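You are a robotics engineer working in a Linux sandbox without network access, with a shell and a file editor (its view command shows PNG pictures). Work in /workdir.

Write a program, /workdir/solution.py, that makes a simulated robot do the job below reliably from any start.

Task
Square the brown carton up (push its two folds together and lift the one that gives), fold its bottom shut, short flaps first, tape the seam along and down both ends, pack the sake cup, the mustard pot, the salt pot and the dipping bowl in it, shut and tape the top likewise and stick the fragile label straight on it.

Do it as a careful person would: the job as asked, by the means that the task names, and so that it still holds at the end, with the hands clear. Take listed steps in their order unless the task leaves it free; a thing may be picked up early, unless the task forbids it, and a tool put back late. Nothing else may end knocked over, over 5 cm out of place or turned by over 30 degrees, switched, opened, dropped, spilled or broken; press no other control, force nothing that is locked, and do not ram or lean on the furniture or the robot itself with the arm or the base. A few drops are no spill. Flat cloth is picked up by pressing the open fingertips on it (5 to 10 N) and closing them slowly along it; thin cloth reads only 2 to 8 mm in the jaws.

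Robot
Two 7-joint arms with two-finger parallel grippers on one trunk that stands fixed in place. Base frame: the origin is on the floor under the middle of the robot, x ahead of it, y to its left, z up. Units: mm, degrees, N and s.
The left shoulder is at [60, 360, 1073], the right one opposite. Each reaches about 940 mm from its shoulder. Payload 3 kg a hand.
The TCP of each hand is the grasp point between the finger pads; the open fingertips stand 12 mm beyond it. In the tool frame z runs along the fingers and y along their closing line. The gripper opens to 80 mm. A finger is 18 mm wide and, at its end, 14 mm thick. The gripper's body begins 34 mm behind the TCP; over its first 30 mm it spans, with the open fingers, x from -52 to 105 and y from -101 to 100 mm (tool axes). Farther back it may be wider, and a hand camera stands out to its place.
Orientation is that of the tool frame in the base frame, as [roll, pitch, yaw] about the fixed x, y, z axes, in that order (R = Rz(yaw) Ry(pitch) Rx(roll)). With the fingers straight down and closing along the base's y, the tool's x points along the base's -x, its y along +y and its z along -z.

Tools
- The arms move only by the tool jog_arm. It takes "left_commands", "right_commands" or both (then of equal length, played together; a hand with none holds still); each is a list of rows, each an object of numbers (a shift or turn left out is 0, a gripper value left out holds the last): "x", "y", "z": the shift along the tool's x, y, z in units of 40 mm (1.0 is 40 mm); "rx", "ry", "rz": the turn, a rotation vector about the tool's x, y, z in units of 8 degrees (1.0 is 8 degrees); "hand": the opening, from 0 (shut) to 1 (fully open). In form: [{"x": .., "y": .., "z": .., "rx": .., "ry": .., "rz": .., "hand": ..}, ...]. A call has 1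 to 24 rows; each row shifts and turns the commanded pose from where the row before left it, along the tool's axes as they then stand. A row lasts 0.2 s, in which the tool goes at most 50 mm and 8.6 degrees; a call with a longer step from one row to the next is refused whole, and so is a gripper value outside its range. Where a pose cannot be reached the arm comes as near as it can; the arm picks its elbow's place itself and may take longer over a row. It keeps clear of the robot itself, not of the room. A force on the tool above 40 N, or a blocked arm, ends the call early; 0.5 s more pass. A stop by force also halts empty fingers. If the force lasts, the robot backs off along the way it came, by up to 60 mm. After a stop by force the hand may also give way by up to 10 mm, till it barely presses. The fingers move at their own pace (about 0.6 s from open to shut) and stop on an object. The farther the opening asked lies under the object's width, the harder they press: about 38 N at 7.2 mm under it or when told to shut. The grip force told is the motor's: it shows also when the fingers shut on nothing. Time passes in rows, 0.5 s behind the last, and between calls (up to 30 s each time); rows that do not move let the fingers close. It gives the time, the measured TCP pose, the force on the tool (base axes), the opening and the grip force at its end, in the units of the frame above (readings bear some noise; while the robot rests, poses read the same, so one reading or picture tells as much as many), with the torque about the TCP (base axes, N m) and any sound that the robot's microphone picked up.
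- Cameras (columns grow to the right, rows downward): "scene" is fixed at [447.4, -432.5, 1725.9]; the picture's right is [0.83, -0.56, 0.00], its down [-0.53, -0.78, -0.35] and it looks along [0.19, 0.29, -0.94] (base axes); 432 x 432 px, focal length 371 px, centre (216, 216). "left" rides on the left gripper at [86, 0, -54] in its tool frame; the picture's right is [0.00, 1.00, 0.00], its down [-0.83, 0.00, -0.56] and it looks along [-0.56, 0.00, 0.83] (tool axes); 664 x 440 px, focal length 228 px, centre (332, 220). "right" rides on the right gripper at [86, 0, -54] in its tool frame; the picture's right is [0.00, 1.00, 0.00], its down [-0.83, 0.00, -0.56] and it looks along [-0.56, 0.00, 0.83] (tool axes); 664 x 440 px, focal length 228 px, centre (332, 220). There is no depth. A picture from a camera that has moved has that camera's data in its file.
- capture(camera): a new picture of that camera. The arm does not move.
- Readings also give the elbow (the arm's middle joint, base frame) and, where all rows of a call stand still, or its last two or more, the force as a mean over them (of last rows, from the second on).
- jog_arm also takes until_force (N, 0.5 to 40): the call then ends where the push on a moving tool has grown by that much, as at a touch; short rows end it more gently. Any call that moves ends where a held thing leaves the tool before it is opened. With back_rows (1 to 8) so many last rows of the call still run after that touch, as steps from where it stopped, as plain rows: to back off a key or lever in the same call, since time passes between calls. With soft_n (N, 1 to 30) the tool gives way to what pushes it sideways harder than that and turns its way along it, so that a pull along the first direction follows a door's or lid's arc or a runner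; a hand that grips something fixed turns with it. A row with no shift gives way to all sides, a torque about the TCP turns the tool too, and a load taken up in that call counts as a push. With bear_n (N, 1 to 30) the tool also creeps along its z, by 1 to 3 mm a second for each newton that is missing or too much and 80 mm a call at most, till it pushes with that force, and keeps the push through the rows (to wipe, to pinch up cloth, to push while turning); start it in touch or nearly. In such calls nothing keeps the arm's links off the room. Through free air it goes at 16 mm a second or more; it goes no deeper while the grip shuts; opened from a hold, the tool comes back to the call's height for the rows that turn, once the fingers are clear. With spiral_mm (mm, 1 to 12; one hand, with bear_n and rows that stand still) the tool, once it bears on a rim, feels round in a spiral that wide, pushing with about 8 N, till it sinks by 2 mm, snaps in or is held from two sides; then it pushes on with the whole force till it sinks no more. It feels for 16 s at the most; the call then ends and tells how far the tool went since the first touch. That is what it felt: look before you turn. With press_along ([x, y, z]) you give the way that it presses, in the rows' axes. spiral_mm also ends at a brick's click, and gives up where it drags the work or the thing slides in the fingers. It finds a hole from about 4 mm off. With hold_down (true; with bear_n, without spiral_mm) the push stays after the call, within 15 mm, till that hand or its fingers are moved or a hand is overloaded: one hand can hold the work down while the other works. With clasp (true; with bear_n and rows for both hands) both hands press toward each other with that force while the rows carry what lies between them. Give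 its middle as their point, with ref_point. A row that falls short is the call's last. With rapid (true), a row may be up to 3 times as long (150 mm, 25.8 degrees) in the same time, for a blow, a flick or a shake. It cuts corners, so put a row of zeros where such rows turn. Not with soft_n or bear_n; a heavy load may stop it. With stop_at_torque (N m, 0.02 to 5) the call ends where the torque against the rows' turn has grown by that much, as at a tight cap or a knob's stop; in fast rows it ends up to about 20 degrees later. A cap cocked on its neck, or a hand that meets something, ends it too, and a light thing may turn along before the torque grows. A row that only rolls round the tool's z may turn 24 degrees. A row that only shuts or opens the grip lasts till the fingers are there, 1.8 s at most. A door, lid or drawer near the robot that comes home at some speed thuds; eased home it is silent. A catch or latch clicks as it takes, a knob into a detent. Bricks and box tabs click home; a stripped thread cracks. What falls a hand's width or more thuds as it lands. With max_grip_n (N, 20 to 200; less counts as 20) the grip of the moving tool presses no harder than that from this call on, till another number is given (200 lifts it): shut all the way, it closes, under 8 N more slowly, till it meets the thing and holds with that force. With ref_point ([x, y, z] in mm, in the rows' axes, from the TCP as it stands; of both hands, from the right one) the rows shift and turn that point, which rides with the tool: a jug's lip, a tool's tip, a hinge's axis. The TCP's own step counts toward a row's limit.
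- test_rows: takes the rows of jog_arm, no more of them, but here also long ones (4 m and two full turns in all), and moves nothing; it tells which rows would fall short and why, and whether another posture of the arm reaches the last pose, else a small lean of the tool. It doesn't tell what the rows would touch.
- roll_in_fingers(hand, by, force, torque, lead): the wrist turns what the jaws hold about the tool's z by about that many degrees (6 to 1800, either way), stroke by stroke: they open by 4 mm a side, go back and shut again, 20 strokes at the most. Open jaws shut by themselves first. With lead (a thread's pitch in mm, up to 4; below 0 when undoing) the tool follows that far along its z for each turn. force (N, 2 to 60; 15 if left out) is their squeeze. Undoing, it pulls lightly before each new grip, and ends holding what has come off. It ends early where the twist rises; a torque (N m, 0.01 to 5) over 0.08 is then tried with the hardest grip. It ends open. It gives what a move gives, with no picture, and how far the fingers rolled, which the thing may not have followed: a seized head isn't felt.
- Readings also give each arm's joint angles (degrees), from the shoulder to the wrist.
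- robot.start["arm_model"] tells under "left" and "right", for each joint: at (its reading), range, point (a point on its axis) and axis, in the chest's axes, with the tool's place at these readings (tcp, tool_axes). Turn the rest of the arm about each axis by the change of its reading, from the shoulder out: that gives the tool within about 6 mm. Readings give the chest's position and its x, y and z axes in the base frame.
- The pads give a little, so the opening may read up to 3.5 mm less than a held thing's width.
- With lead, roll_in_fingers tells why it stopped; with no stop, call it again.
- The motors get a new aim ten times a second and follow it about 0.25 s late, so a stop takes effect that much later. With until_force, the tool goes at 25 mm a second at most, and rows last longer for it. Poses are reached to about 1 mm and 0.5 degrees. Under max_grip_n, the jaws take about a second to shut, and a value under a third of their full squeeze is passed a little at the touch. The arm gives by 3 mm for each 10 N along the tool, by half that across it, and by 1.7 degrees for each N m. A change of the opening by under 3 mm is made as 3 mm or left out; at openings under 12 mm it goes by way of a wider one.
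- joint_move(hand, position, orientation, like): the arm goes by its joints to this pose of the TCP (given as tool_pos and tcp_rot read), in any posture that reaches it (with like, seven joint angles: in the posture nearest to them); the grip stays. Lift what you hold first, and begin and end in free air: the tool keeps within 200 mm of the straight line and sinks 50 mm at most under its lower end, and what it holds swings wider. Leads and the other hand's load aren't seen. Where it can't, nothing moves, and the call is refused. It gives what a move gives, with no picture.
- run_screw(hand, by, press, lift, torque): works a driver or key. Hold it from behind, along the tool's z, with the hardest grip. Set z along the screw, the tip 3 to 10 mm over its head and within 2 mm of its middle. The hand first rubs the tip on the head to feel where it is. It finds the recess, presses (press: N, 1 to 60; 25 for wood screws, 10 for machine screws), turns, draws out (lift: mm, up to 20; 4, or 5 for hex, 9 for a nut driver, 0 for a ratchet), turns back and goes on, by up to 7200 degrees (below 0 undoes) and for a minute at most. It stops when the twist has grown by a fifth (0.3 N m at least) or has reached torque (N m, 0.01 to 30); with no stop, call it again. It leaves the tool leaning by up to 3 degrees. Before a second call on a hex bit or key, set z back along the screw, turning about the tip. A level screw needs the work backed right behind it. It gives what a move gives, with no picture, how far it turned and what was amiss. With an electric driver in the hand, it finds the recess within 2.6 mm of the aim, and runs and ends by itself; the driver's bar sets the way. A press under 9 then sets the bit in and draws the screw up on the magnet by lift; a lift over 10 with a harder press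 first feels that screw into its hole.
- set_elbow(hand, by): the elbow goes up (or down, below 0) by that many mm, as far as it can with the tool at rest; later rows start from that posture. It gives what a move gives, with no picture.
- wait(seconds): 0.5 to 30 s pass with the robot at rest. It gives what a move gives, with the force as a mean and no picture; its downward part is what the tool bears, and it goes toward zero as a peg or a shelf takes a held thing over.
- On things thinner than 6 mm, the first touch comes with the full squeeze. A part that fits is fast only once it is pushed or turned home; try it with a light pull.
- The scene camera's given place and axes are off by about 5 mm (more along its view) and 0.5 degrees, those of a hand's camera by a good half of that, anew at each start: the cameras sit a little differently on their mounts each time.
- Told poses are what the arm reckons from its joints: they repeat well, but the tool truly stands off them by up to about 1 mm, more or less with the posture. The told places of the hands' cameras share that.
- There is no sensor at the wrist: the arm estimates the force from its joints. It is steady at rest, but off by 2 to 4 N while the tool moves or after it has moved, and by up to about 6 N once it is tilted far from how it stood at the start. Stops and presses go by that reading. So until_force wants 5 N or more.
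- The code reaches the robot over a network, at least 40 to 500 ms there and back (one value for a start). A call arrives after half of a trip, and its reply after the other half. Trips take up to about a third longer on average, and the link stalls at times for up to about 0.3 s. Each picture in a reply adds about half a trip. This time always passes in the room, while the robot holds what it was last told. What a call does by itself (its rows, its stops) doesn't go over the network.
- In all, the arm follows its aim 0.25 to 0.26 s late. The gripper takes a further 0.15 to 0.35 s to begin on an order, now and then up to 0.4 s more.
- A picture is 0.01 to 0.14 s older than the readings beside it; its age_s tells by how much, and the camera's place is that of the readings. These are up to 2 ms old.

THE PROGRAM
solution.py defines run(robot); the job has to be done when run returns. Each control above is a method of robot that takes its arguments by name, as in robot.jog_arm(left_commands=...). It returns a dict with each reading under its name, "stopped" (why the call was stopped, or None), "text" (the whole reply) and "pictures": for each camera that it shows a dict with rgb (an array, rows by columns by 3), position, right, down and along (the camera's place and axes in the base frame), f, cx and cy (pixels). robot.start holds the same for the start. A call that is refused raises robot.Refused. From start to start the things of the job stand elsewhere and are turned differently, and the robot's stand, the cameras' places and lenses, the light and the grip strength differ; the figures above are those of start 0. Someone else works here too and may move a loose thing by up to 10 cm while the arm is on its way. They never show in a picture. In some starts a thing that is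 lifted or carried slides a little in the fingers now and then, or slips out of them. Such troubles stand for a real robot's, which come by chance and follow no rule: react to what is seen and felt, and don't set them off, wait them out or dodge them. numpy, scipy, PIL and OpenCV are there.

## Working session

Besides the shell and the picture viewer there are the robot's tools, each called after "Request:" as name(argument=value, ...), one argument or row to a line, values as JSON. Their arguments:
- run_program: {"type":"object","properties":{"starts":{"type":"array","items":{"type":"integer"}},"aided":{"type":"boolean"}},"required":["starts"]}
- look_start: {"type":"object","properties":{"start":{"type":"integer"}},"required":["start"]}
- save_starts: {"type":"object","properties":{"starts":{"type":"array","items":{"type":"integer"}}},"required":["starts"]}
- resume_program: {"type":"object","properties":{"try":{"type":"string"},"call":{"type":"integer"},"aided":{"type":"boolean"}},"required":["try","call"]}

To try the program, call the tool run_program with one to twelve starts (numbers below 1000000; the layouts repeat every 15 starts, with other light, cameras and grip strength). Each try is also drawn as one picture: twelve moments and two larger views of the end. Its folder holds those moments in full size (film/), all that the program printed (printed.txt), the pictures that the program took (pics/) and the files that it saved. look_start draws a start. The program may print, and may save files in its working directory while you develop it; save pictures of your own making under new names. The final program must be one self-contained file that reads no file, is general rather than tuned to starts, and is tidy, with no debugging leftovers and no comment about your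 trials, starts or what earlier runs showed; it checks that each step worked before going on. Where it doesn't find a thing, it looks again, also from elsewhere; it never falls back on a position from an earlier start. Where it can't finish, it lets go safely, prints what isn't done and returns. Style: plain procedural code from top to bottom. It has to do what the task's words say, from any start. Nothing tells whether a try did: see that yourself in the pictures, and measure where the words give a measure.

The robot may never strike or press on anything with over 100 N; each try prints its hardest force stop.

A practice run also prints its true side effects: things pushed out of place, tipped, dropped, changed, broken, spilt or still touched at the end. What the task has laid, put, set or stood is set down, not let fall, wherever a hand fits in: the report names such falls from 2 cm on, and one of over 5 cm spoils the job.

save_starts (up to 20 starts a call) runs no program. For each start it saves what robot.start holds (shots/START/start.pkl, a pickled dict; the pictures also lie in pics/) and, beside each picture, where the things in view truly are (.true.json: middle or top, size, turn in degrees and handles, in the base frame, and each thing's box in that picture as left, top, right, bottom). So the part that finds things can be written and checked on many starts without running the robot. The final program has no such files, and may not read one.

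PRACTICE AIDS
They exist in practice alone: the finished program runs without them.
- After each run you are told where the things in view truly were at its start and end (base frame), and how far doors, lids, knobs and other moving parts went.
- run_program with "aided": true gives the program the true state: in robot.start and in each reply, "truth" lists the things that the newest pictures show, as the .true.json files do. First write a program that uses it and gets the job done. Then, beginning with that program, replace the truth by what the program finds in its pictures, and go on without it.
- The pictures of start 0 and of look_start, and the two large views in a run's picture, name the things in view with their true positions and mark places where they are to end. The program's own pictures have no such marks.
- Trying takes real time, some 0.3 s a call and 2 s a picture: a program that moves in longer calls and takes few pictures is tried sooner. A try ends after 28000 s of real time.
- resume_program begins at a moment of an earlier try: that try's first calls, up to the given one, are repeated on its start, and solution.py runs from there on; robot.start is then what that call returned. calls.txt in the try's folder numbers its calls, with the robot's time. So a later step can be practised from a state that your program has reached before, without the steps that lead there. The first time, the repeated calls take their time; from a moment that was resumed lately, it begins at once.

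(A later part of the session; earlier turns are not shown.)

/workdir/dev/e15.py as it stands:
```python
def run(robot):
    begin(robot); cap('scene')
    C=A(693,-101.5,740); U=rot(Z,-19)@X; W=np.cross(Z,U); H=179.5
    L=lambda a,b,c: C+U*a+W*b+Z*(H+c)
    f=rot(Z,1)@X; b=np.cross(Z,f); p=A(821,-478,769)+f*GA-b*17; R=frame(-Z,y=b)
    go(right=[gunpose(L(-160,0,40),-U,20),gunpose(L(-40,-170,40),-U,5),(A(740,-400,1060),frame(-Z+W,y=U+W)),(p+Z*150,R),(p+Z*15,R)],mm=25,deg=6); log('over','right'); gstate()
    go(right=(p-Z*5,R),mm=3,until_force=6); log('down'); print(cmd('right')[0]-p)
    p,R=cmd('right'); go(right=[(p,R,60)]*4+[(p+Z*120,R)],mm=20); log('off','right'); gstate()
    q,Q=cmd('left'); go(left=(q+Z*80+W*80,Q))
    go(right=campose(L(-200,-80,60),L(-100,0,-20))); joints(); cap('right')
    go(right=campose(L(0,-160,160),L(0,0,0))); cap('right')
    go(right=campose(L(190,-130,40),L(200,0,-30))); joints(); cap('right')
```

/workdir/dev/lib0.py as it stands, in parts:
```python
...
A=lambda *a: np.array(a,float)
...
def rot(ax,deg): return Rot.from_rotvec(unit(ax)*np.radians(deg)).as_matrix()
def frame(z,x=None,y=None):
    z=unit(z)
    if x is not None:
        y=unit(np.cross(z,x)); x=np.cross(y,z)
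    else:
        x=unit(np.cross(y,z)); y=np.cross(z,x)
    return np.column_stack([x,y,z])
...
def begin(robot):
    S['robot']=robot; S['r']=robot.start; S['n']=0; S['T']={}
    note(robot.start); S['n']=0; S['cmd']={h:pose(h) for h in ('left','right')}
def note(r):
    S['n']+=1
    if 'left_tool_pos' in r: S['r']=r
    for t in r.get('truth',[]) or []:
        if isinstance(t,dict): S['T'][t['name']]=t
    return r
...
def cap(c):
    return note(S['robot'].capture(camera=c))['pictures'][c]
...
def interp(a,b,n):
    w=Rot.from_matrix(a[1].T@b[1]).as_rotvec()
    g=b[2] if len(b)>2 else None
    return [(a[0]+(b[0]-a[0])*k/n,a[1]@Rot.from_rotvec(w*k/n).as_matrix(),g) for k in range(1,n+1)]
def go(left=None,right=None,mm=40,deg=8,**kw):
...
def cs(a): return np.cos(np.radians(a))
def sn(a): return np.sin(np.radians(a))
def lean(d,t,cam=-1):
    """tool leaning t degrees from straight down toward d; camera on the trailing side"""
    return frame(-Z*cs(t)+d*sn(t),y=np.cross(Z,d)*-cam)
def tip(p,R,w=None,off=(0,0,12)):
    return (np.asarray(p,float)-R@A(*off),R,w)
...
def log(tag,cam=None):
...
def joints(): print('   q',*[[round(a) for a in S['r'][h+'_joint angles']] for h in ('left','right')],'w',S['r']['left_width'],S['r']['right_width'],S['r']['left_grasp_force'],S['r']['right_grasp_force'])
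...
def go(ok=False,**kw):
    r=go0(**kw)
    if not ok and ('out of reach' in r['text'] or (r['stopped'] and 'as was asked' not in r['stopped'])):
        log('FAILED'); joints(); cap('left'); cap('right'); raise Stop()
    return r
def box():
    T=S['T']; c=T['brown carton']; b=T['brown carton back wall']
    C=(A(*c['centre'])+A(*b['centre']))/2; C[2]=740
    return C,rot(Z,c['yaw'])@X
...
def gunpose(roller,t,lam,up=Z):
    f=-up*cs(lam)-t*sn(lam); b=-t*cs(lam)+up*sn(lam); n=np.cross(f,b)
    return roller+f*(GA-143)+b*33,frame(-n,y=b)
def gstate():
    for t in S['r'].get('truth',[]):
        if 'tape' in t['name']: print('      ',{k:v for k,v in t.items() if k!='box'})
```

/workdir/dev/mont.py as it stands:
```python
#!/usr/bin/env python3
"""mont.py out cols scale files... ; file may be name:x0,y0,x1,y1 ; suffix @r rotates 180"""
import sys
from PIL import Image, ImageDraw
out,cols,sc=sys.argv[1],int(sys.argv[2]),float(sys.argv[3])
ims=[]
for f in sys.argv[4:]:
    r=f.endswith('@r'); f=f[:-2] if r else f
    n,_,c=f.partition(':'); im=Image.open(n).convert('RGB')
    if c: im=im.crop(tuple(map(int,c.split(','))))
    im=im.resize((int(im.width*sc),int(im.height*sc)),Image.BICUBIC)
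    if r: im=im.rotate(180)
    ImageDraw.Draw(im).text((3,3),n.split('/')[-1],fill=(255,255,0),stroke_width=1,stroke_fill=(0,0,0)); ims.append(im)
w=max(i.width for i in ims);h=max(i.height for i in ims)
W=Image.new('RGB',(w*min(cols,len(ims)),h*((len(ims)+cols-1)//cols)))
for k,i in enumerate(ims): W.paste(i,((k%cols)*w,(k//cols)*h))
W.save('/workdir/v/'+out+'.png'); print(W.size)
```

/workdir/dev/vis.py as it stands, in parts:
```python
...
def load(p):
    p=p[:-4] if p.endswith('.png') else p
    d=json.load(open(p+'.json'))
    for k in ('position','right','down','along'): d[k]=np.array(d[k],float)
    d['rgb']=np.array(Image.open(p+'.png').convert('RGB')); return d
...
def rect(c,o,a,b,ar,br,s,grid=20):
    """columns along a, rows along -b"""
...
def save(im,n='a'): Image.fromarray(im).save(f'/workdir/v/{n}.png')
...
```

View /workdir/v/a.png

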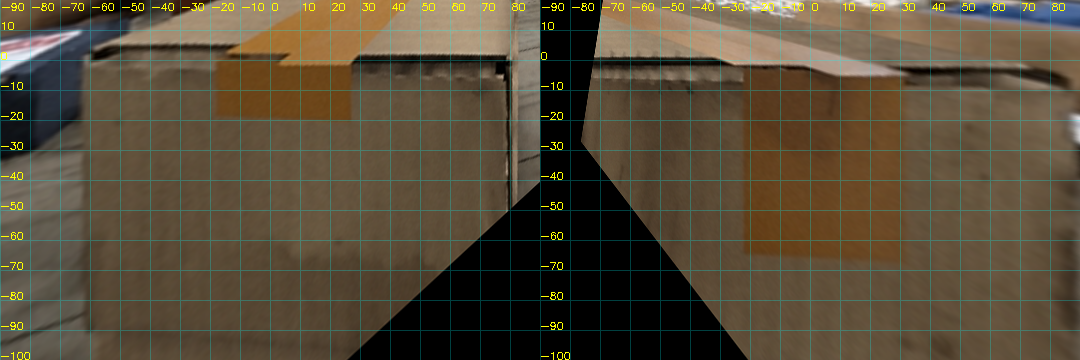

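Request:
resume_program(
  try="025_start13",
  call=109,
  aided=true,
)

```text
start 13: the program ran to its end; ended at 357 s after 24 calls; force stops 0; side effects: pk carton back bottom is still touched; pk gun is still touched; picture: runs/028_start13/film.png
truly, at the start (base frame, mm): brown carton middle [731.0, -73.0, 742.0], turned -93.0 degrees; sake cup middle [625.0, 235.0, 760.0], turned 134.0 degrees; brown carton inside top [686.0, -71.0, 818.0], turned -93.0 degrees; mustard pot middle [718.0, 243.0, 761.0], turned -49.0 degrees; salt pot middle [894.0, 91.0, 759.0], turned -24.0 degrees; dipping bowl middle [649.0, 121.0, 757.0], turned 172.0 degrees; fragile label middle [862.0, 282.0, 815.0], turned -81.0 degrees; brown carton back bottom flap middle [634.0, -218.0, 751.0], turned to 0.0 degrees (shut 90.0, open 0.0); brown carton front bottom flap middle [642.0, -68.0, 742.0], turned to 0.0 degrees (shut 90.0, open 0.0); brown carton left bottom flap middle [648.0, -39.0, 748.0], turned to 0.0 degrees (shut 90.0, open 0.0); brown carton back wall middle [723.0, -223.0, 751.0], turned to 178.0 degrees (shut 90.0, open 0.0); brown carton left wall middle [733.0, -43.0, 748.0], turned to 2.0 degrees (shut 90.0, open 0.0); brown carton back top flap middle [811.0, -228.0, 751.0], turned to 0.0 degrees (shut 90.0, open 0.0); label feeder middle [887.0, 286.0, 777.0], turned -81.0 degrees; brown carton left top flap middle [817.0, -48.0, 748.0], turned to 0.0 degrees (shut 90.0, open 0.0); brown carton front top flap middle [820.0, -78.0, 742.0], turned to 0.0 degrees (shut 90.0, open 0.0)
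truly, at the end (base frame, mm): brown carton middle [669.0, -173.0, 866.0], turned -17.0 degrees; sake cup middle [625.0, 235.0, 760.0], turned 134.0 degrees; brown carton inside top [692.0, -100.0, 911.0], turned -17.0 degrees; mustard pot middle [718.0, 243.0, 761.0], turned -49.0 degrees; salt pot middle [894.0, 91.0, 759.0], turned -24.0 degrees; dipping bowl middle [649.0, 121.0, 757.0], turned 172.0 degrees; fragile label middle [862.0, 282.0, 815.0], turned -81.0 degrees; brown carton back bottom flap middle [710.0, -65.0, 917.0], turned to 90.3 degrees (shut 90.0, open 0.0); brown carton back wall middle [721.0, -29.0, 866.0], turned to 92.5 degrees (shut 90.0, open 0.0); red tape gun middle [477.0, -103.0, 968.0], turned -46.0 degrees; brown carton right bottom flap middle [761.0, -120.0, 913.0], turned to 90.0 degrees (shut 90.0, open 0.0); brown carton left bottom flap middle [629.0, -82.0, 913.0], turned to 90.0 degrees (shut 90.0, open 0.0); brown carton front bottom flap middle [681.0, -137.0, 917.0], turned to 90.2 degrees (shut 90.0, open 0.0); brown carton left wall middle [593.0, -69.0, 866.0], turned to 87.5 degrees (shut 90.0, open 0.0); brown carton right wall middle [797.0, -133.0, 866.0], turned to 87.5 degrees (shut 90.0, open 0.0); brown carton back top flap middle [721.0, -29.0, 778.0], turned to 0.9 degrees (shut 90.0, open 0.0)
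truly, parts that move: brown carton back bottom flap turns from 90 (shut) to 0 (open) degrees: 0 at the start, 0 to 90.3 on the way, 90.3 at the end; brown carton front bottom flap turns from 90 (shut) to 0 (open) degrees: 0 at the start, 0 to 90.3 on the way, 90.2 at the end; brown carton left bottom flap turns from 90 (shut) to 0 (open) degrees: 0 at the start, 0 to 90 on the way, 90 at the end; brown carton back wall turns from 90 (shut) to 0 (open) degrees: 178 at the start, 92.5 to 178 on the way, 92.5 at the end; brown carton left wall turns from 90 (shut) to 0 (open) degrees: 2 at the start, 2 to 87.5 on the way, 87.5 at the end; brown carton back top flap turns from 90 (shut) to 0 (open) degrees: 0 at the start, 0 to 1.5 on the way, 0.9 at the end; brown carton left top flap turns from 90 (shut) to 0 (open) degrees: 0 at the start, 0 to 0 on the way, -0 at the end; brown carton front top flap turns from 90 (shut) to 0 (open) degrees: 0 at the start, 0 to 0 on the way, 0 at the end
3 hold: L[-2,0,9] R[-4,-4,-5] C[662,-173,866]/-20/90 bb=90 fb=90 lb=90 lw=87
5 u: L[-2,0,9] R[-8,-1,-5] C[662,-173,866]/-20/90 bb=90 fb=90 lb=90 lw=87
6 a: L[-2,0,9] R[-6,-3,-8] C[662,-173,866]/-20/90 bb=90 fb=90 lb=90 lw=87
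7 z-10: L[0,0,9] R[-8,-1,-8] C[663,-173,866]/-20/90 bb=90 fb=90 lb=90 lw=87 heard: rip
8 z-20: L[0,-1,9] R[-8,-2,-8] C[663,-173,866]/-20/90 bb=90 fb=90 lb=90 lw=87 heard: rip
9 z-30: L[0,-1,9] R[-8,-3,-8] C[663,-173,866]/-20/90 bb=90 fb=90 lb=90 lw=87
10 z-40: L[0,-2,9] R[-8,-2,-8] C[663,-173,866]/-20/90 bb=90 fb=90 lb=90 lw=87
11 z-50: L[1,-1,9] R[-7,-1,-8] C[663,-173,866]/-20/90 bb=90 fb=90 lb=90 lw=87
12 z-60: L[0,-1,9] R[-7,1,-8] C[663,-173,866]/-20/90 bb=90 fb=90 lb=90 lw=87
13 z-70: L[0,-1,9] R[-6,-1,-9] C[663,-173,866]/-20/90 bb=90 fb=90 lb=90 lw=87
14 z-80: L[0,-2,9] R[-6,-1,-9] C[663,-173,866]/-20/90 bb=90 fb=90 lb=90 lw=87
   q [24, 48, 4, 70, 31, 62, -98] [42, 5, -12, 153, 138, 74, -44] w 70.0 22.1 1.0 42.9
15 p: L[0,-2,9] R[-6,-1,-9] C[663,-173,866]/-20/90 bb=90 fb=90 lb=90 lw=87
       {'name': 'red tape gun', 'centre': [487.0, -31.0, 954.0], 'size': [307.0, 125.0, 58.0], 'yaw': -21.0, 'tilt': 90, 'foot_top_z': [821.0, 1086.0], 'handles': [[404.0, 1.0, 987.0]]}
16 l50: L[0,-1,9] R[-6,-2,-10] C[663,-173,866]/-19/90 bb=90 fb=90 lb=90 lw=87 rb=90
17 l46: L[1,-1,9] R[-8,-1,-10] C[663,-173,866]/-19/90 bb=90 fb=90 lb=90 lw=87 rb=90
18 l43: L[4,-3,8] R[-10,1,-8] C[668,-173,866]/-18/90 bb=90 fb=90 lb=90 lw=87 rb=90
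19 l40: L[6,-3,8] R[-16,0,-5] C[670,-173,866]/-18/90 bb=90 fb=90 lb=90 lw=88 rb=90
20 l37: L[7,-3,7] R[-17,0,-3] C[671,-173,866]/-18/90 bb=90 fb=90 lb=90 lw=88 rb=90
!! right hand out of reach, approached as far as the arm can: row 6 (row 6: joint 5 at its end (1 is at the shoulder); short by 11.0 mm and 7.0 degrees) heard: snap stops so far: 1, the hardest at 53 N
22 FAILED: L[0,0,9] R[-2,-3,-9] C[669,-173,866]/-17/90 bb=90 fb=90 lb=90 lw=88 rb=90 right hand out of reach, approached as far as the arm can: row 6 (row 6: joint 5 at its end (1 is at heard: snap
   q [24, 48, 4, 70, 31, 62, -98] [106, -54, -87, 159, 164, 50, -54] w 69.4 22.1 0.1 42.8
stopped
```

```bash
cd /workdir/dev; d=$(ls -d ../runs/028*); ls $d/pics/*.png ../runs/027*/pics/*.png; python3 - <<'E'
from vis import *
from lib0 import *
import glob
fs=sorted(glob.glob('/workdir/runs/027_start13/pics/*right.png'))
c=load(fs[1]); f=rot(Z,1)@X; b=np.cross(Z,f)
a=rect(c,A(820,-478,798),f,b,(-20,180),(-80,80),3,20)
c=load(sorted(glob.glob('/workdir/runs/028_start13/pics/*right.png'))[-1])
im=np.zeros((480,664,3),np.uint8); im[:440]=c['rgb']
save(np.hstack([a,im]))
E
```

```text
../runs/027_start13/pics/173_scene.png
../runs/027_start13/pics/176_right.png
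../runs/027_start13/pics/179_right.png
../runs/027_start13/pics/183_right.png
../runs/027_start13/pics/185_right.png
../runs/027_start13/pics/187_right.png
../runs/028_start13/pics/145_scene.png
../runs/028_start13/pics/160_scene.png
../runs/028_start13/pics/168_left.png
../runs/028_start13/pics/169_right.png
```

View /workdir/v/a.png

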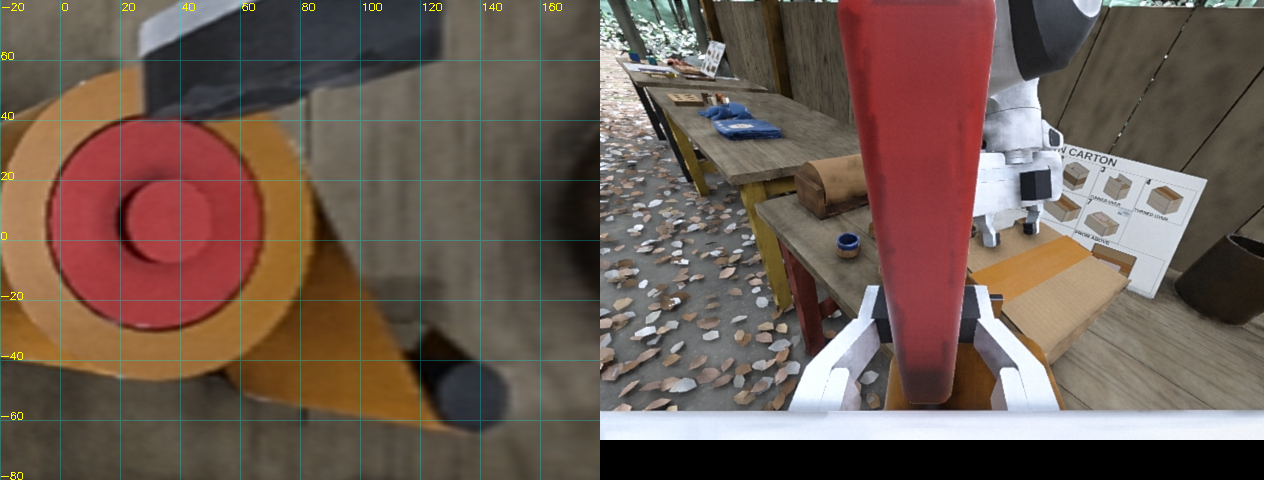

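```bash
cd /workdir/dev; cat > e16.py <<'E'
def run(robot):
    begin(robot); cap('scene')
    C=A(691,-101.5,740); U=rot(Z,-20)@X; W=np.cross(Z,U); H=179.5
    L=lambda a,b,c: C+U*a+W*b+Z*(H+c)
    G=lambda u,z,lam: gunpose(L(u,0,z),-U,lam)
    R=lean(-W,30); LA=76
    go(left=tip(L(0,58,30),R,70,off=(9,0,12)),mm=15); go(left=tip(L(0,58,-7),R,70,off=(9,0,12)),mm=5); log('hold','left')
    go(right=[G(u,9,l) for u,l in ((-40,30),(-80,45),(-108.5,55))],mm=10,deg=3); log('u','left')
    go(right=[G(-108.5-9*sn(a),9*cs(a),55+(LA-55)*a/90) for a in (30,60,90)],mm=6); log('a')
    for z in range(-10,-61,-10): go(right=G(-116,z,LA),mm=5); log(f'z{z}')
    joints(); log('p','scene'); gstate()
    for l in (70,65,60,55,50,45,40): go(right=G(-116-max(0,42-l)*.45,-60,l),mm=6); log(f'l{l}')
    go(right=G(-160,-60,37),mm=10); log('away')
    go(right=gunpose(L(-190,-60,-110),-U,0),mm=20); cap('right')
E
./mk lib0.py e16.py
```

```text
built
```

Request:
resume_program(
  try="025_start13",
  call=109,
  aided=true,
)

```text
start 13: the program ran to its end; ended at 357 s after 25 calls; force stops 0; side effects: pk carton back bottom is still touched; pk gun is still touched; picture: runs/029_start13/film.png
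truly, at the start (base frame, mm): brown carton middle [731.0, -73.0, 742.0], turned -93.0 degrees; sake cup middle [625.0, 235.0, 760.0], turned 134.0 degrees; brown carton inside top [686.0, -71.0, 818.0], turned -93.0 degrees; mustard pot middle [718.0, 243.0, 761.0], turned -49.0 degrees; salt pot middle [894.0, 91.0, 759.0], turned -24.0 degrees; dipping bowl middle [649.0, 121.0, 757.0], turned 172.0 degrees; fragile label middle [862.0, 282.0, 815.0], turned -81.0 degrees; brown carton back bottom flap middle [634.0, -218.0, 751.0], turned to 0.0 degrees (shut 90.0, open 0.0); brown carton front bottom flap middle [642.0, -68.0, 742.0], turned to 0.0 degrees (shut 90.0, open 0.0); brown carton left bottom flap middle [648.0, -39.0, 748.0], turned to 0.0 degrees (shut 90.0, open 0.0); brown carton back wall middle [723.0, -223.0, 751.0], turned to 178.0 degrees (shut 90.0, open 0.0); brown carton left wall middle [733.0, -43.0, 748.0], turned to 2.0 degrees (shut 90.0, open 0.0); brown carton back top flap middle [811.0, -228.0, 751.0], turned to 0.0 degrees (shut 90.0, open 0.0); label feeder middle [887.0, 286.0, 777.0], turned -81.0 degrees; brown carton left top flap middle [817.0, -48.0, 748.0], turned to 0.0 degrees (shut 90.0, open 0.0); brown carton front top flap middle [820.0, -78.0, 742.0], turned to 0.0 degrees (shut 90.0, open 0.0)
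truly, at the end (base frame, mm): brown carton middle [704.0, -169.0, 866.0], turned -4.0 degrees; sake cup middle [625.0, 235.0, 760.0], turned 134.0 degrees; brown carton inside top [710.0, -93.0, 911.0], turned -4.0 degrees; mustard pot middle [718.0, 243.0, 761.0], turned -49.0 degrees; salt pot middle [894.0, 91.0, 759.0], turned -24.0 degrees; dipping bowl middle [649.0, 121.0, 757.0], turned 172.0 degrees; fragile label middle [862.0, 282.0, 815.0], turned -81.0 degrees; brown carton back bottom flap middle [719.0, -54.0, 917.0], turned to 90.3 degrees (shut 90.0, open 0.0); brown carton back wall middle [722.0, -16.0, 866.0], turned to 92.6 degrees (shut 90.0, open 0.0); brown carton left bottom flap middle [644.0, -89.0, 913.0], turned to 90.0 degrees (shut 90.0, open 0.0); red tape gun middle [535.0, -113.0, 951.0], turned -115.0 degrees; brown carton front bottom flap middle [707.0, -131.0, 917.0], turned to 90.2 degrees (shut 90.0, open 0.0); brown carton right bottom flap middle [782.0, -96.0, 913.0], turned to 90.0 degrees (shut 90.0, open 0.0); brown carton left wall middle [606.0, -85.0, 866.0], turned to 87.4 degrees (shut 90.0, open 0.0); brown carton right wall middle [820.0, -100.0, 866.0], turned to 87.4 degrees (shut 90.0, open 0.0); brown carton back top flap middle [722.0, -14.0, 778.0], turned to -3.7 degrees (shut 90.0, open 0.0)
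truly, parts that move: brown carton back bottom flap turns from 90 (shut) to 0 (open) degrees: 0 at the start, 0 to 90.3 on the way, 90.3 at the end; brown carton front bottom flap turns from 90 (shut) to 0 (open) degrees: 0 at the start, 0 to 90.3 on the way, 90.2 at the end; brown carton left bottom flap turns from 90 (shut) to 0 (open) degrees: 0 at the start, 0 to 90 on the way, 90 at the end; brown carton back wall turns from 90 (shut) to 0 (open) degrees: 178 at the start, 92.6 to 178 on the way, 92.6 at the end; brown carton left wall turns from 90 (shut) to 0 (open) degrees: 2 at the start, 2 to 87.4 on the way, 87.4 at the end; brown carton back top flap turns from 90 (shut) to 0 (open) degrees: 0 at the start, -3.7 to 1.5 on the way, -3.7 at the end; brown carton left top flap turns from 90 (shut) to 0 (open) degrees: 0 at the start, 0 to 0 on the way, -0 at the end; brown carton front top flap turns from 90 (shut) to 0 (open) degrees: 0 at the start, 0 to 0 on the way, 0 at the end
4 hold: L[-2,0,9] R[-4,-4,-5] C[662,-173,866]/-20/90 bb=90 fb=90 lb=90 lw=87
7 u: L[-1,0,9] R[-8,-2,-5] C[662,-173,866]/-20/90 bb=90 fb=90
8 a: L[-2,0,9] R[-6,-2,-7] C[662,-173,866]/-20/90 bb=90 fb=90
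9 z-10: L[2,-2,9] R[-8,-2,-9] C[664,-173,866]/-19/90 bb=90 fb=90 heard: rip
10 z-20: L[2,-2,9] R[-8,-2,-10] C[664,-173,866]/-19/90 bb=90 fb=90 heard: rip
11 z-30: L[1,-2,9] R[-8,-1,-8] C[664,-173,866]/-19/90 bb=90 fb=90
12 z-40: L[1,-2,9] R[-8,0,-9] C[664,-173,866]/-19/90 bb=90 fb=90 heard: rip
13 z-50: L[2,-2,9] R[-7,0,-8] C[664,-173,866]/-19/90 bb=90 fb=90
14 z-60: L[2,-2,8] R[-7,0,-8] C[664,-173,866]/-19/90 bb=90 fb=90
   q [24, 48, 4, 70, 31, 62, -98] [43, 9, -9, 156, 142, 78, -65] w 69.7 22.1 0.9 42.8
15 p: L[2,-2,8] R[-7,0,-8] C[664,-173,866]/-19/90 bb=90 fb=90
       {'name': 'red tape gun', 'centre': [461.0, -21.0, 941.0], 'size': [307.0, 125.0, 58.0], 'yaw': -20.0, 'tilt': 89, 'foot_top_z': [841.0, 1040.0], 'handles': [[372.0, 12.0, 948.0]]}
16 l70: L[1,-2,9] R[-7,-2,-9] C[664,-173,866]/-19/90 bb=90 fb=90 lb=90 lw=87 rb=90
17 l65: L[1,-1,9] R[-6,-2,-10] C[664,-173,866]/-19/90 bb=90 fb=90 lb=90 lw=87 rb=90
18 l60: L[2,-2,8] R[-8,-1,-10] C[664,-173,866]/-19/90 bb=90 fb=90 lb=90 lw=87 rb=90
19 l55: L[2,-2,8] R[-6,-1,-9] C[664,-173,866]/-19/90 bb=90 fb=90 lb=90 lw=87 rb=90
20 l50: L[1,-2,9] R[-7,-2,-9] C[664,-173,866]/-19/90 bb=90 fb=90 lb=90 lw=87 rb=90
21 l45: L[1,-2,9] R[-5,-2,-10] C[664,-173,866]/-19/90 bb=90 fb=90 lb=90 lw=87 rb=90
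22 l40: L[1,-2,9] R[-8,-1,-9] C[664,-173,866]/-19/90 bb=90 fb=90 lb=90 lw=87 rb=90 heard: snap
23 away: L[1,-2,9] R[-3,-3,-8] C[664,-173,866]/-19/90 bb=90 fb=90 lb=90 lw=87 rb=90
```

```bash
cd /workdir/dev; d=$(ls -d ../runs/029*); python3 mont.py a 2 1.0 $(ls $d/pics/*left.png | sed 's/$/@r/') $(ls $d/pics/*right.png); tail -5 $d/calls.txt
```

```text
(1328, 880)
130 351.5 s jog_arm
131 352.8 s jog_arm
132 354.4 s jog_arm
133 356.3 s jog_arm
134 356.5 s capture
```

View /workdir/v/a.png

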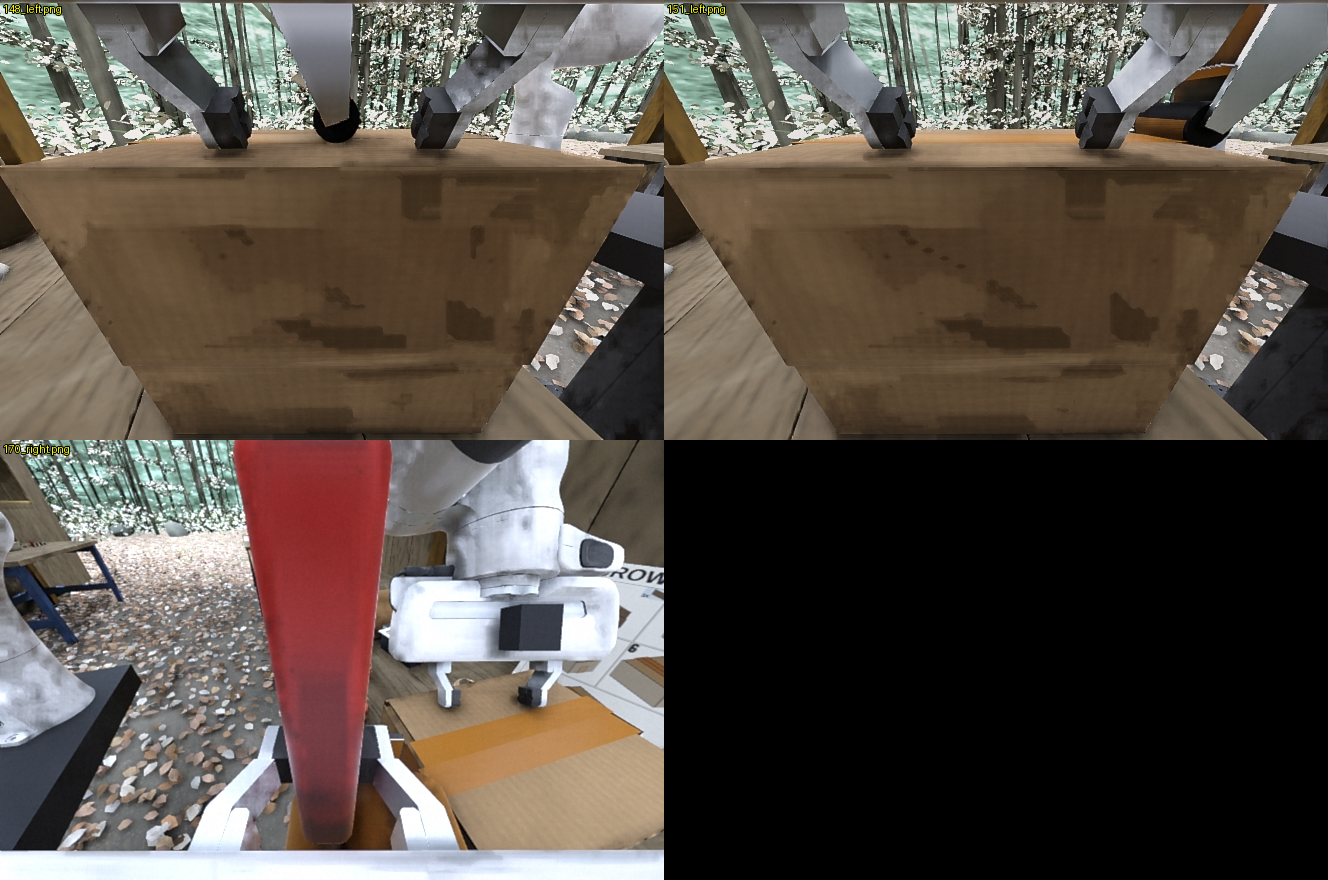

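```bash
cd /workdir/dev; ./mk lib0.py e15.py
```

```text
built
```

Request:
resume_program(
  try="029_start13",
  call=132,
  aided=true,
)

```text
start 13: the program ran to its end; ended at 383 s after 14 calls; force stops 0; side effects: none; picture: runs/030_start13/film.png
truly, at the start (base frame, mm): brown carton middle [731.0, -73.0, 742.0], turned -93.0 degrees; sake cup middle [625.0, 235.0, 760.0], turned 134.0 degrees; brown carton inside top [686.0, -71.0, 818.0], turned -93.0 degrees; mustard pot middle [718.0, 243.0, 761.0], turned -49.0 degrees; salt pot middle [894.0, 91.0, 759.0], turned -24.0 degrees; dipping bowl middle [649.0, 121.0, 757.0], turned 172.0 degrees; fragile label middle [862.0, 282.0, 815.0], turned -81.0 degrees; brown carton back bottom flap middle [634.0, -218.0, 751.0], turned to 0.0 degrees (shut 90.0, open 0.0); brown carton front bottom flap middle [642.0, -68.0, 742.0], turned to 0.0 degrees (shut 90.0, open 0.0); brown carton left bottom flap middle [648.0, -39.0, 748.0], turned to 0.0 degrees (shut 90.0, open 0.0); brown carton back wall middle [723.0, -223.0, 751.0], turned to 178.0 degrees (shut 90.0, open 0.0); brown carton left wall middle [733.0, -43.0, 748.0], turned to 2.0 degrees (shut 90.0, open 0.0); brown carton back top flap middle [811.0, -228.0, 751.0], turned to 0.0 degrees (shut 90.0, open 0.0); label feeder middle [887.0, 286.0, 777.0], turned -81.0 degrees; brown carton left top flap middle [817.0, -48.0, 748.0], turned to 0.0 degrees (shut 90.0, open 0.0); brown carton front top flap middle [820.0, -78.0, 742.0], turned to 0.0 degrees (shut 90.0, open 0.0)
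truly, at the end (base frame, mm): brown carton middle [664.0, -169.0, 866.0], turned -20.0 degrees; brown carton inside top [689.0, -96.0, 911.0], turned -20.0 degrees; mustard pot middle [718.0, 243.0, 761.0], turned -49.0 degrees; salt pot middle [894.0, 91.0, 759.0], turned -24.0 degrees; fragile label middle [862.0, 282.0, 815.0], turned -81.0 degrees; brown carton back bottom flap middle [708.0, -62.0, 917.0], turned to 90.3 degrees (shut 90.0, open 0.0); brown carton back wall middle [721.0, -26.0, 866.0], turned to 92.6 degrees (shut 90.0, open 0.0); brown carton right bottom flap middle [758.0, -119.0, 913.0], turned to 90.0 degrees (shut 90.0, open 0.0); brown carton right wall middle [793.0, -133.0, 866.0], turned to 87.4 degrees (shut 90.0, open 0.0); brown carton left bottom flap middle [627.0, -76.0, 913.0], turned to 90.0 degrees (shut 90.0, open 0.0); brown carton front bottom flap middle [676.0, -133.0, 917.0], turned to 90.2 degrees (shut 90.0, open 0.0); brown carton left wall middle [592.0, -62.0, 866.0], turned to 87.4 degrees (shut 90.0, open 0.0); brown carton right top flap middle [793.0, -133.0, 782.0], turned to 0.0 degrees (shut 90.0, open 0.0); brown carton back top flap middle [721.0, -27.0, 778.0], turned to 2.0 degrees (shut 90.0, open 0.0); brown carton left top flap middle [592.0, -62.0, 782.0], turned to -0.0 degrees (shut 90.0, open 0.0); carton leaflet middle [1106.0, -112.0, 873.0], turned -75.0 degrees
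truly, parts that move: brown carton back bottom flap turns from 90 (shut) to 0 (open) degrees: 0 at the start, 0 to 90.3 on the way, 90.3 at the end; brown carton front bottom flap turns from 90 (shut) to 0 (open) degrees: 0 at the start, 0 to 90.3 on the way, 90.2 at the end; brown carton left bottom flap turns from 90 (shut) to 0 (open) degrees: 0 at the start, 0 to 90 on the way, 90 at the end; brown carton back wall turns from 90 (shut) to 0 (open) degrees: 178 at the start, 92.6 to 178 on the way, 92.6 at the end; brown carton left wall turns from 90 (shut) to 0 (open) degrees: 2 at the start, 2 to 87.4 on the way, 87.4 at the end; brown carton back top flap turns from 90 (shut) to 0 (open) degrees: 0 at the start, 0 to 2 on the way, 2 at the end; brown carton left top flap turns from 90 (shut) to 0 (open) degrees: 0 at the start, 0 to 0 on the way, -0 at the end; brown carton front top flap turns from 90 (shut) to 0 (open) degrees: 0 at the start, 0 to 0.4 on the way, 0.4 at the end
4 over: L[1,-2,9] R[0,-1,-3] C[664,-173,866]/-19/90 bb=90 fb=90 lb=90 lw=87 rb=90
       {'name': 'red tape gun', 'centre': [818.0, -479.0, 786.0], 'size': [307.0, 125.0, 58.0], 'yaw': 1.0, 'tilt': 0, 'foot_top_z': [756.0, 815.0], 'handles': [[725.0, -498.0, 786.0]]}
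5 down: L[1,-2,9] R[0,-2,4] C[664,-173,866]/-19/90 bb=90 fb=90 lb=90 lw=87 rb=90
[ 0.  0. -5.]
7 off: L[1,-1,9] R[0,-1,0] C[664,-173,866]/-19/90 bb=90 fb=90 lb=90 lw=87 rb=90
       {'name': 'red tape gun', 'centre': [818.0, -480.0, 769.0], 'size': [307.0, 125.0, 58.0], 'yaw': 1.0, 'tilt': 0, 'foot_top_z': [740.0, 798.0], 'handles': [[725.0, -498.0, 769.0]]}
   q [18, 42, 3, 68, 30, 72, -100] [74, 9, -35, 140, 47, -13, -28] w 69.7 59.8 0.1 0.0
   q [18, 42, 3, 68, 30, 72, -100] [-2, 48, 11, 70, 46, 48, -90] w 69.7 59.8 0.0 0.0
```

```bash
cd /workdir/dev; tail -9 ../runs/030*/calls.txt; python3 - <<'E'
from vis import *
from lib0 import *
import glob
fs=sorted(glob.glob('/workdir/runs/030_start13/pics/*right.png'))
c=load(fs[-3]); U=rot(Z,-19)@X; W=np.cross(Z,U); C=A(692.5,-99.5,919.5)
a=rect(c,C-U*108.5,-W,Z,(-90,90),(-100,20),3,10)
c=load(fs[-1])
b=cv2.resize(c['rgb'][::-1,::-1][140:440,310:664],(425,360),interpolation=cv2.INTER_CUBIC)
save(np.hstack([a,b]))
E
```

```text
138 372.2 s jog_arm
139 372.4 s capture
140 373.8 s jog_arm
141 377.0 s jog_arm
142 377.2 s capture
143 379.9 s jog_arm
144 380.1 s capture
145 382.9 s jog_arm
146 383.1 s capture
```

View /workdir/v/a.png

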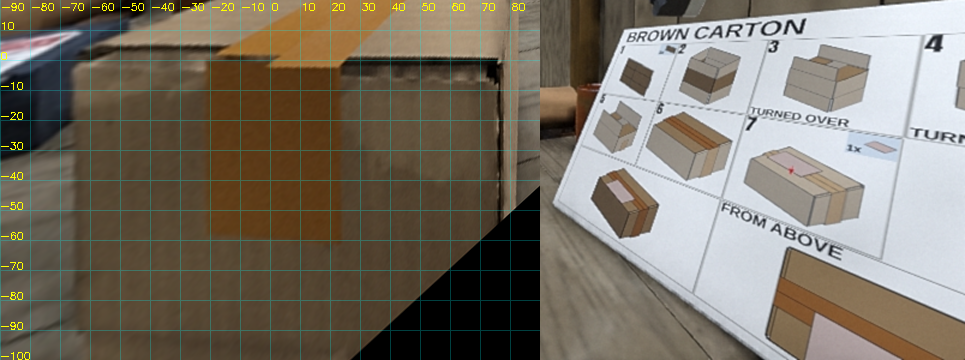

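```bash
cd /workdir/dev; cat > e17.py <<'E'
def run(robot):
    begin(robot); cap('right')
    C,U=box(); W=np.cross(Z,U); print(C,U)
    def clasp(s,c,dn,roll,gap,o=60):
        R=lean(-s*W,90-dn); p,R,_=tip(s*W*(78.5+gap+9*abs(sn(dn))),R)
        Q=rot(W,roll); return c+Q@p,Q@R,o
    def both(f,args,tag,cam=None,**kw):
        go(left=[f(1,*a) for a in args],right=[f(-1,*a) for a in args],**kw); log(tag,cam)
    c=C+Z*100
    both(clasp,[(c+Z*90,50,0,50),(c,40,0,20)],'ready','left'); joints()
    both(clasp,[(c,40,0,-3)],'clasp',mm=5)
    both(clasp,[(c+Z*70,0,0,-3.5)],'lift',mm=10,deg=5); joints()
    for r in (45,90,135,180): both(clasp,[(c+Z*70,0,r,-3.5)],f'r{r}',deg=6)
    joints()
    C=A(680,-100,740); c=C+Z*79.5
    both(clasp,[(c+Z*60,-12,180,-3.5),(c+Z*20,-24,180,-3.3)],'low',mm=10,deg=5)
    both(clasp,[(c-Z*2,-24,180,-3.3)],'set',mm=4); joints()
    both(clasp,[(c,-24,180,30),(c+Z*130,-24,180,70)],'off','left',mm=15)
    C,U=box(); print(C,U); U=-U; W=np.cross(Z,U); H=104.5
    L=lambda a,b,c: C+U*a+W*b+Z*(H+c)
    def sp(s,a,up=0):
        r=np.interp(a,(0,90),(54,50)); n=9*abs(cs(a-15))
        return tip(L(0,s*(75+r*sn(a)-n*cs(a)),r*cs(a)+n*sn(a)+up),lean(-s*W,15),70)
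    go(left=tip(L(0,120,140),frame(-W-Z*1.5,x=-U)),right=tip(L(0,-120,140),frame(W-Z*1.5,x=-U))); joints()
    both(sp,[(-8,45)],'over'); joints()
    both(sp,[(-8,0)],'in',mm=10)
    for a in (15,30,45,60,75,88): both(sp,[(a,)],f'{a}',mm=6)
    both(sp,[(60,),(40,),(20,),(10,50)],'off','right',mm=10); joints()
E
./mk lib0.py e17.py
```

```text
built
```

Request:
resume_program(
  try="030_start13",
  call=143,
  aided=true,
)

```text
start 13: the program ran to its end; ended at 424 s after 24 calls; force stops 0; side effects: none; picture: runs/031_start13/film.png
truly, at the start (base frame, mm): brown carton middle [731.0, -73.0, 742.0], turned -93.0 degrees; sake cup middle [625.0, 235.0, 760.0], turned 134.0 degrees; brown carton inside top [686.0, -71.0, 818.0], turned -93.0 degrees; mustard pot middle [718.0, 243.0, 761.0], turned -49.0 degrees; salt pot middle [894.0, 91.0, 759.0], turned -24.0 degrees; dipping bowl middle [649.0, 121.0, 757.0], turned 172.0 degrees; fragile label middle [862.0, 282.0, 815.0], turned -81.0 degrees; brown carton back bottom flap middle [634.0, -218.0, 751.0], turned to 0.0 degrees (shut 90.0, open 0.0); brown carton front bottom flap middle [642.0, -68.0, 742.0], turned to 0.0 degrees (shut 90.0, open 0.0); brown carton left bottom flap middle [648.0, -39.0, 748.0], turned to 0.0 degrees (shut 90.0, open 0.0); brown carton back wall middle [723.0, -223.0, 751.0], turned to 178.0 degrees (shut 90.0, open 0.0); brown carton left wall middle [733.0, -43.0, 748.0], turned to 2.0 degrees (shut 90.0, open 0.0); brown carton back top flap middle [811.0, -228.0, 751.0], turned to 0.0 degrees (shut 90.0, open 0.0); label feeder middle [887.0, 286.0, 777.0], turned -81.0 degrees; brown carton left top flap middle [817.0, -48.0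, 748.0], turned to 0.0 degrees (shut 90.0, open 0.0); brown carton front top flap middle [820.0, -78.0, 742.0], turned to 0.0 degrees (shut 90.0, open 0.0)
truly, at the end (base frame, mm): brown carton middle [654.0, -172.0, 792.0], turned 160.0 degrees; sake cup middle [625.0, 235.0, 760.0], turned 134.0 degrees; brown carton inside top [680.0, -100.0, 748.0], turned 160.0 degrees; mustard pot middle [718.0, 243.0, 761.0], turned -49.0 degrees; salt pot middle [894.0, 91.0, 759.0], turned -24.0 degrees; dipping bowl middle [649.0, 121.0, 757.0], turned 172.0 degrees; fragile label middle [862.0, 282.0, 815.0], turned -81.0 degrees; brown carton back top flap middle [709.0, -2.0, 871.0], turned to -42.1 degrees (shut 90.0, open 0.0); brown carton front top flap middle [645.0, -196.0, 871.0], turned to -42.3 degrees (shut 90.0, open 0.0); brown carton left top flap middle [777.0, -135.0, 877.0], turned to -0.0 degrees (shut 90.0, open 0.0); brown carton right top flap middle [577.0, -62.0, 877.0], turned to 1.1 degrees (shut 90.0, open 0.0); brown carton back wall middle [700.0, -26.0, 792.0], turned to 92.5 degrees (shut 90.0, open 0.0); brown carton left wall middle [777.0, -135.0, 792.0], turned to 87.5 degrees (shut 90.0, open 0.0); brown carton right wall middle [577.0, -62.0, 792.0], turned to 87.5 degrees (shut 90.0, open 0.0); brown carton front bottom flap middle [667.0, -136.0, 742.0], turned to 90.1 degrees (shut 90.0, open 0.0); brown carton back bottom flap middle [687.0, -61.0, 742.0], turned to 90.2 degrees (shut 90.0, open 0.0)
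truly, parts that move: brown carton back bottom flap turns from 90 (shut) to 0 (open) degrees: 0 at the start, 0 to 90.3 on the way, 90.2 at the end; brown carton front bottom flap turns from 90 (shut) to 0 (open) degrees: 0 at the start, 0 to 90.2 on the way, 90.1 at the end; brown carton left bottom flap turns from 90 (shut) to 0 (open) degrees: 0 at the start, 0 to 90 on the way, 89.9 at the end; brown carton back wall turns from 90 (shut) to 0 (open) degrees: 178 at the start, 92.5 to 178 on the way, 92.5 at the end; brown carton left wall turns from 90 (shut) to 0 (open) degrees: 2 at the start, 2 to 87.5 on the way, 87.5 at the end; brown carton back top flap turns from 90 (shut) to 0 (open) degrees: 0 at the start, -85.5 to 3 on the way, -42.1 at the end; brown carton left top flap turns from 90 (shut) to 0 (open) degrees: 0 at the start, 0 to 0 on the way, -0 at the end; brown carton front top flap turns from 90 (shut) to 0 (open) degrees: 0 at the start, -85.5 to 1.5 on the way, -42.3 at the end
[692.5 -97.5 740. ] [ 0.93969262 -0.34202014  0.        ]
3 ready: L[-1,0,-4] R[-3,-2,-3] C[664,-169,866]/-20/90 bb=90 bt=2 fb=90 lb=90 lw=87 rb=90
   q [11, 59, 11, 67, 45, 66, -117] [-6, 30, 14, 119, 82, 37, -135] w 59.8 59.8 0.1 0.0
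4 clasp: L[4,6,-3] R[-6,-8,-2] C[663,-168,866]/-20/90 bb=90 fb=90 lb=90 lw=87 rb=90
5 lift: L[0,8,-6] R[-7,-10,-5] C[662,-168,897]/-20/90 bb=90 fb=90 lb=90 lw=87 rb=90
   q [-2, 71, 28, 58, 62, 85, -123] [-20, 36, 22, 118, 101, 71, -156] w 59.8 59.8 0.0 0.1
6 r45: L[2,5,-3] R[-9,-10,-3] C[658,-165,906]/-20/90 bb=90 fb=90 lb=90 lw=87 rb=90 rt=2
7 r90: L[2,5,-6] R[-8,-11,-4] C[657,-166,914]/-19/90 bb=90 fb=90 lb=90 lw=87 rb=90
8 r135: L[1,7,-5] R[-7,-10,-6] C[662,-168,920]/160/90 bb=90 fb=90 lb=90 lw=87 rb=90
9 r180: L[2,7,-4] R[-7,-12,-5] C[670,-170,920]/160/90 bb=90 fb=90 lb=90 lw=87 rb=90
   q [4, 69, 17, 57, 71, 89, 56] [-25, 37, 27, 118, 98, 68, 24] w 59.8 60.2 0.2 0.6
10 low: L[2,6,-3] R[-6,-9,-2] C[656,-172,792]/160/90 bb=90 bt=3 fb=90 lb=90 lw=88 rb=90
11 set: L[2,6,-3] R[-7,-10,-3] C[656,-172,792]/160/90 bb=90 fb=90 lb=90 lw=88 rb=90
   q [11, 65, 9, 65, 61, 74, 54] [-16, 38, 23, 118, 93, 46, 27] w 59.8 59.8 0.0 0.0
13 off: L[-1,-1,-4] R[-3,-2,-4] C[656,-172,792]/160/90 bb=90 fb=90 lb=90 lw=88 rb=90
[679. -99. 740.] [-0.93969262  0.34202014  0.        ]
   q [15, 41, 7, 73, 32, 69, -12] [-13, 9, 23, 125, 45, 38, -5] w 59.8 59.8 0.0 0.0
15 over: L[-1,-1,0] R[0,-2,-1] C[656,-172,792]/160/90 bb=90 fb=90 lw=88 rb=90
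   q [20, 44, 12, 72, 7, 62, -84] [-10, 20, 28, 116, 4, 37, -58] w 69.7 70.0 0.2 0.0
16 in: L[0,-1,0] R[0,-1,0] C[656,-172,792]/160/90 bb=90 fb=90 lb=90 lw=88
17 15: L[-2,-5,0] R[1,4,-1] C[654,-172,793]/160/90 bb=90 bt=-13 fb=90 ft=-13 lw=88 rb=90
18 30: L[-2,-6,2] R[2,5,3] C[654,-172,792]/160/90 bb=90 bt=-25 fb=90 ft=-25 lb=90 lw=88
19 45: L[-2,-6,5] R[1,4,4] C[654,-172,792]/160/90 bb=90 bt=-40 fb=90 ft=-40 lb=90 lw=88
20 60: L[-1,-3,6] R[0,2,4] C[654,-172,792]/160/90 bb=90 bt=-57 fb=90 ft=-56 lb=90 lw=88
21 75: L[0,-4,4] R[0,3,3] C[654,-172,792]/160/90 bb=90 bt=-71 fb=90 ft=-72 lb=90 lw=88
22 88: L[0,-2,4] R[1,0,4] C[654,-172,792]/160/90 bb=90 bt=-86 fb=90 ft=-86 lb=90 lw=88
24 off: L[0,0,0] R[-1,-1,0] C[654,-172,792]/160/90 bb=90 bt=-42 fb=90 ft=-42 lb=90 lw=88
   q [20, 43, 12, 73, 8, 63, -86] [-12, 18, 28, 117, 6, 38, -60] w 69.7 70.0 0.0 0.1
```

```bash
cd /workdir/dev; python3 - <<'E'
s=open('e17.py').read()
a=s.index("    both(clasp,[(c+Z*70,0,0,-3.5)],'lift'")
s=s[:a]+'''    for z in (10,30,50): both(clasp,[(c+Z*z,40,0,-3.5)],f'lift{z}',mm=10,deg=5)
    note(robot.wait(seconds=5)); log('wait')
    for d in (30,20,10,5,0): both(clasp,[(c+Z*50,d,0,-3.5)],f'dn{d}',mm=10,deg=5)
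    note(robot.wait(seconds=5)); log('wait')
    for d in (5,10,20,30): both(clasp,[(c+Z*50,d,0,-5)],f'dn{d}',mm=10,deg=5)
    note(robot.wait(seconds=5)); log('wait')
'''
open('e18.py','w').write(s)
E
./mk lib0.py e18.py
```

```text
built
```

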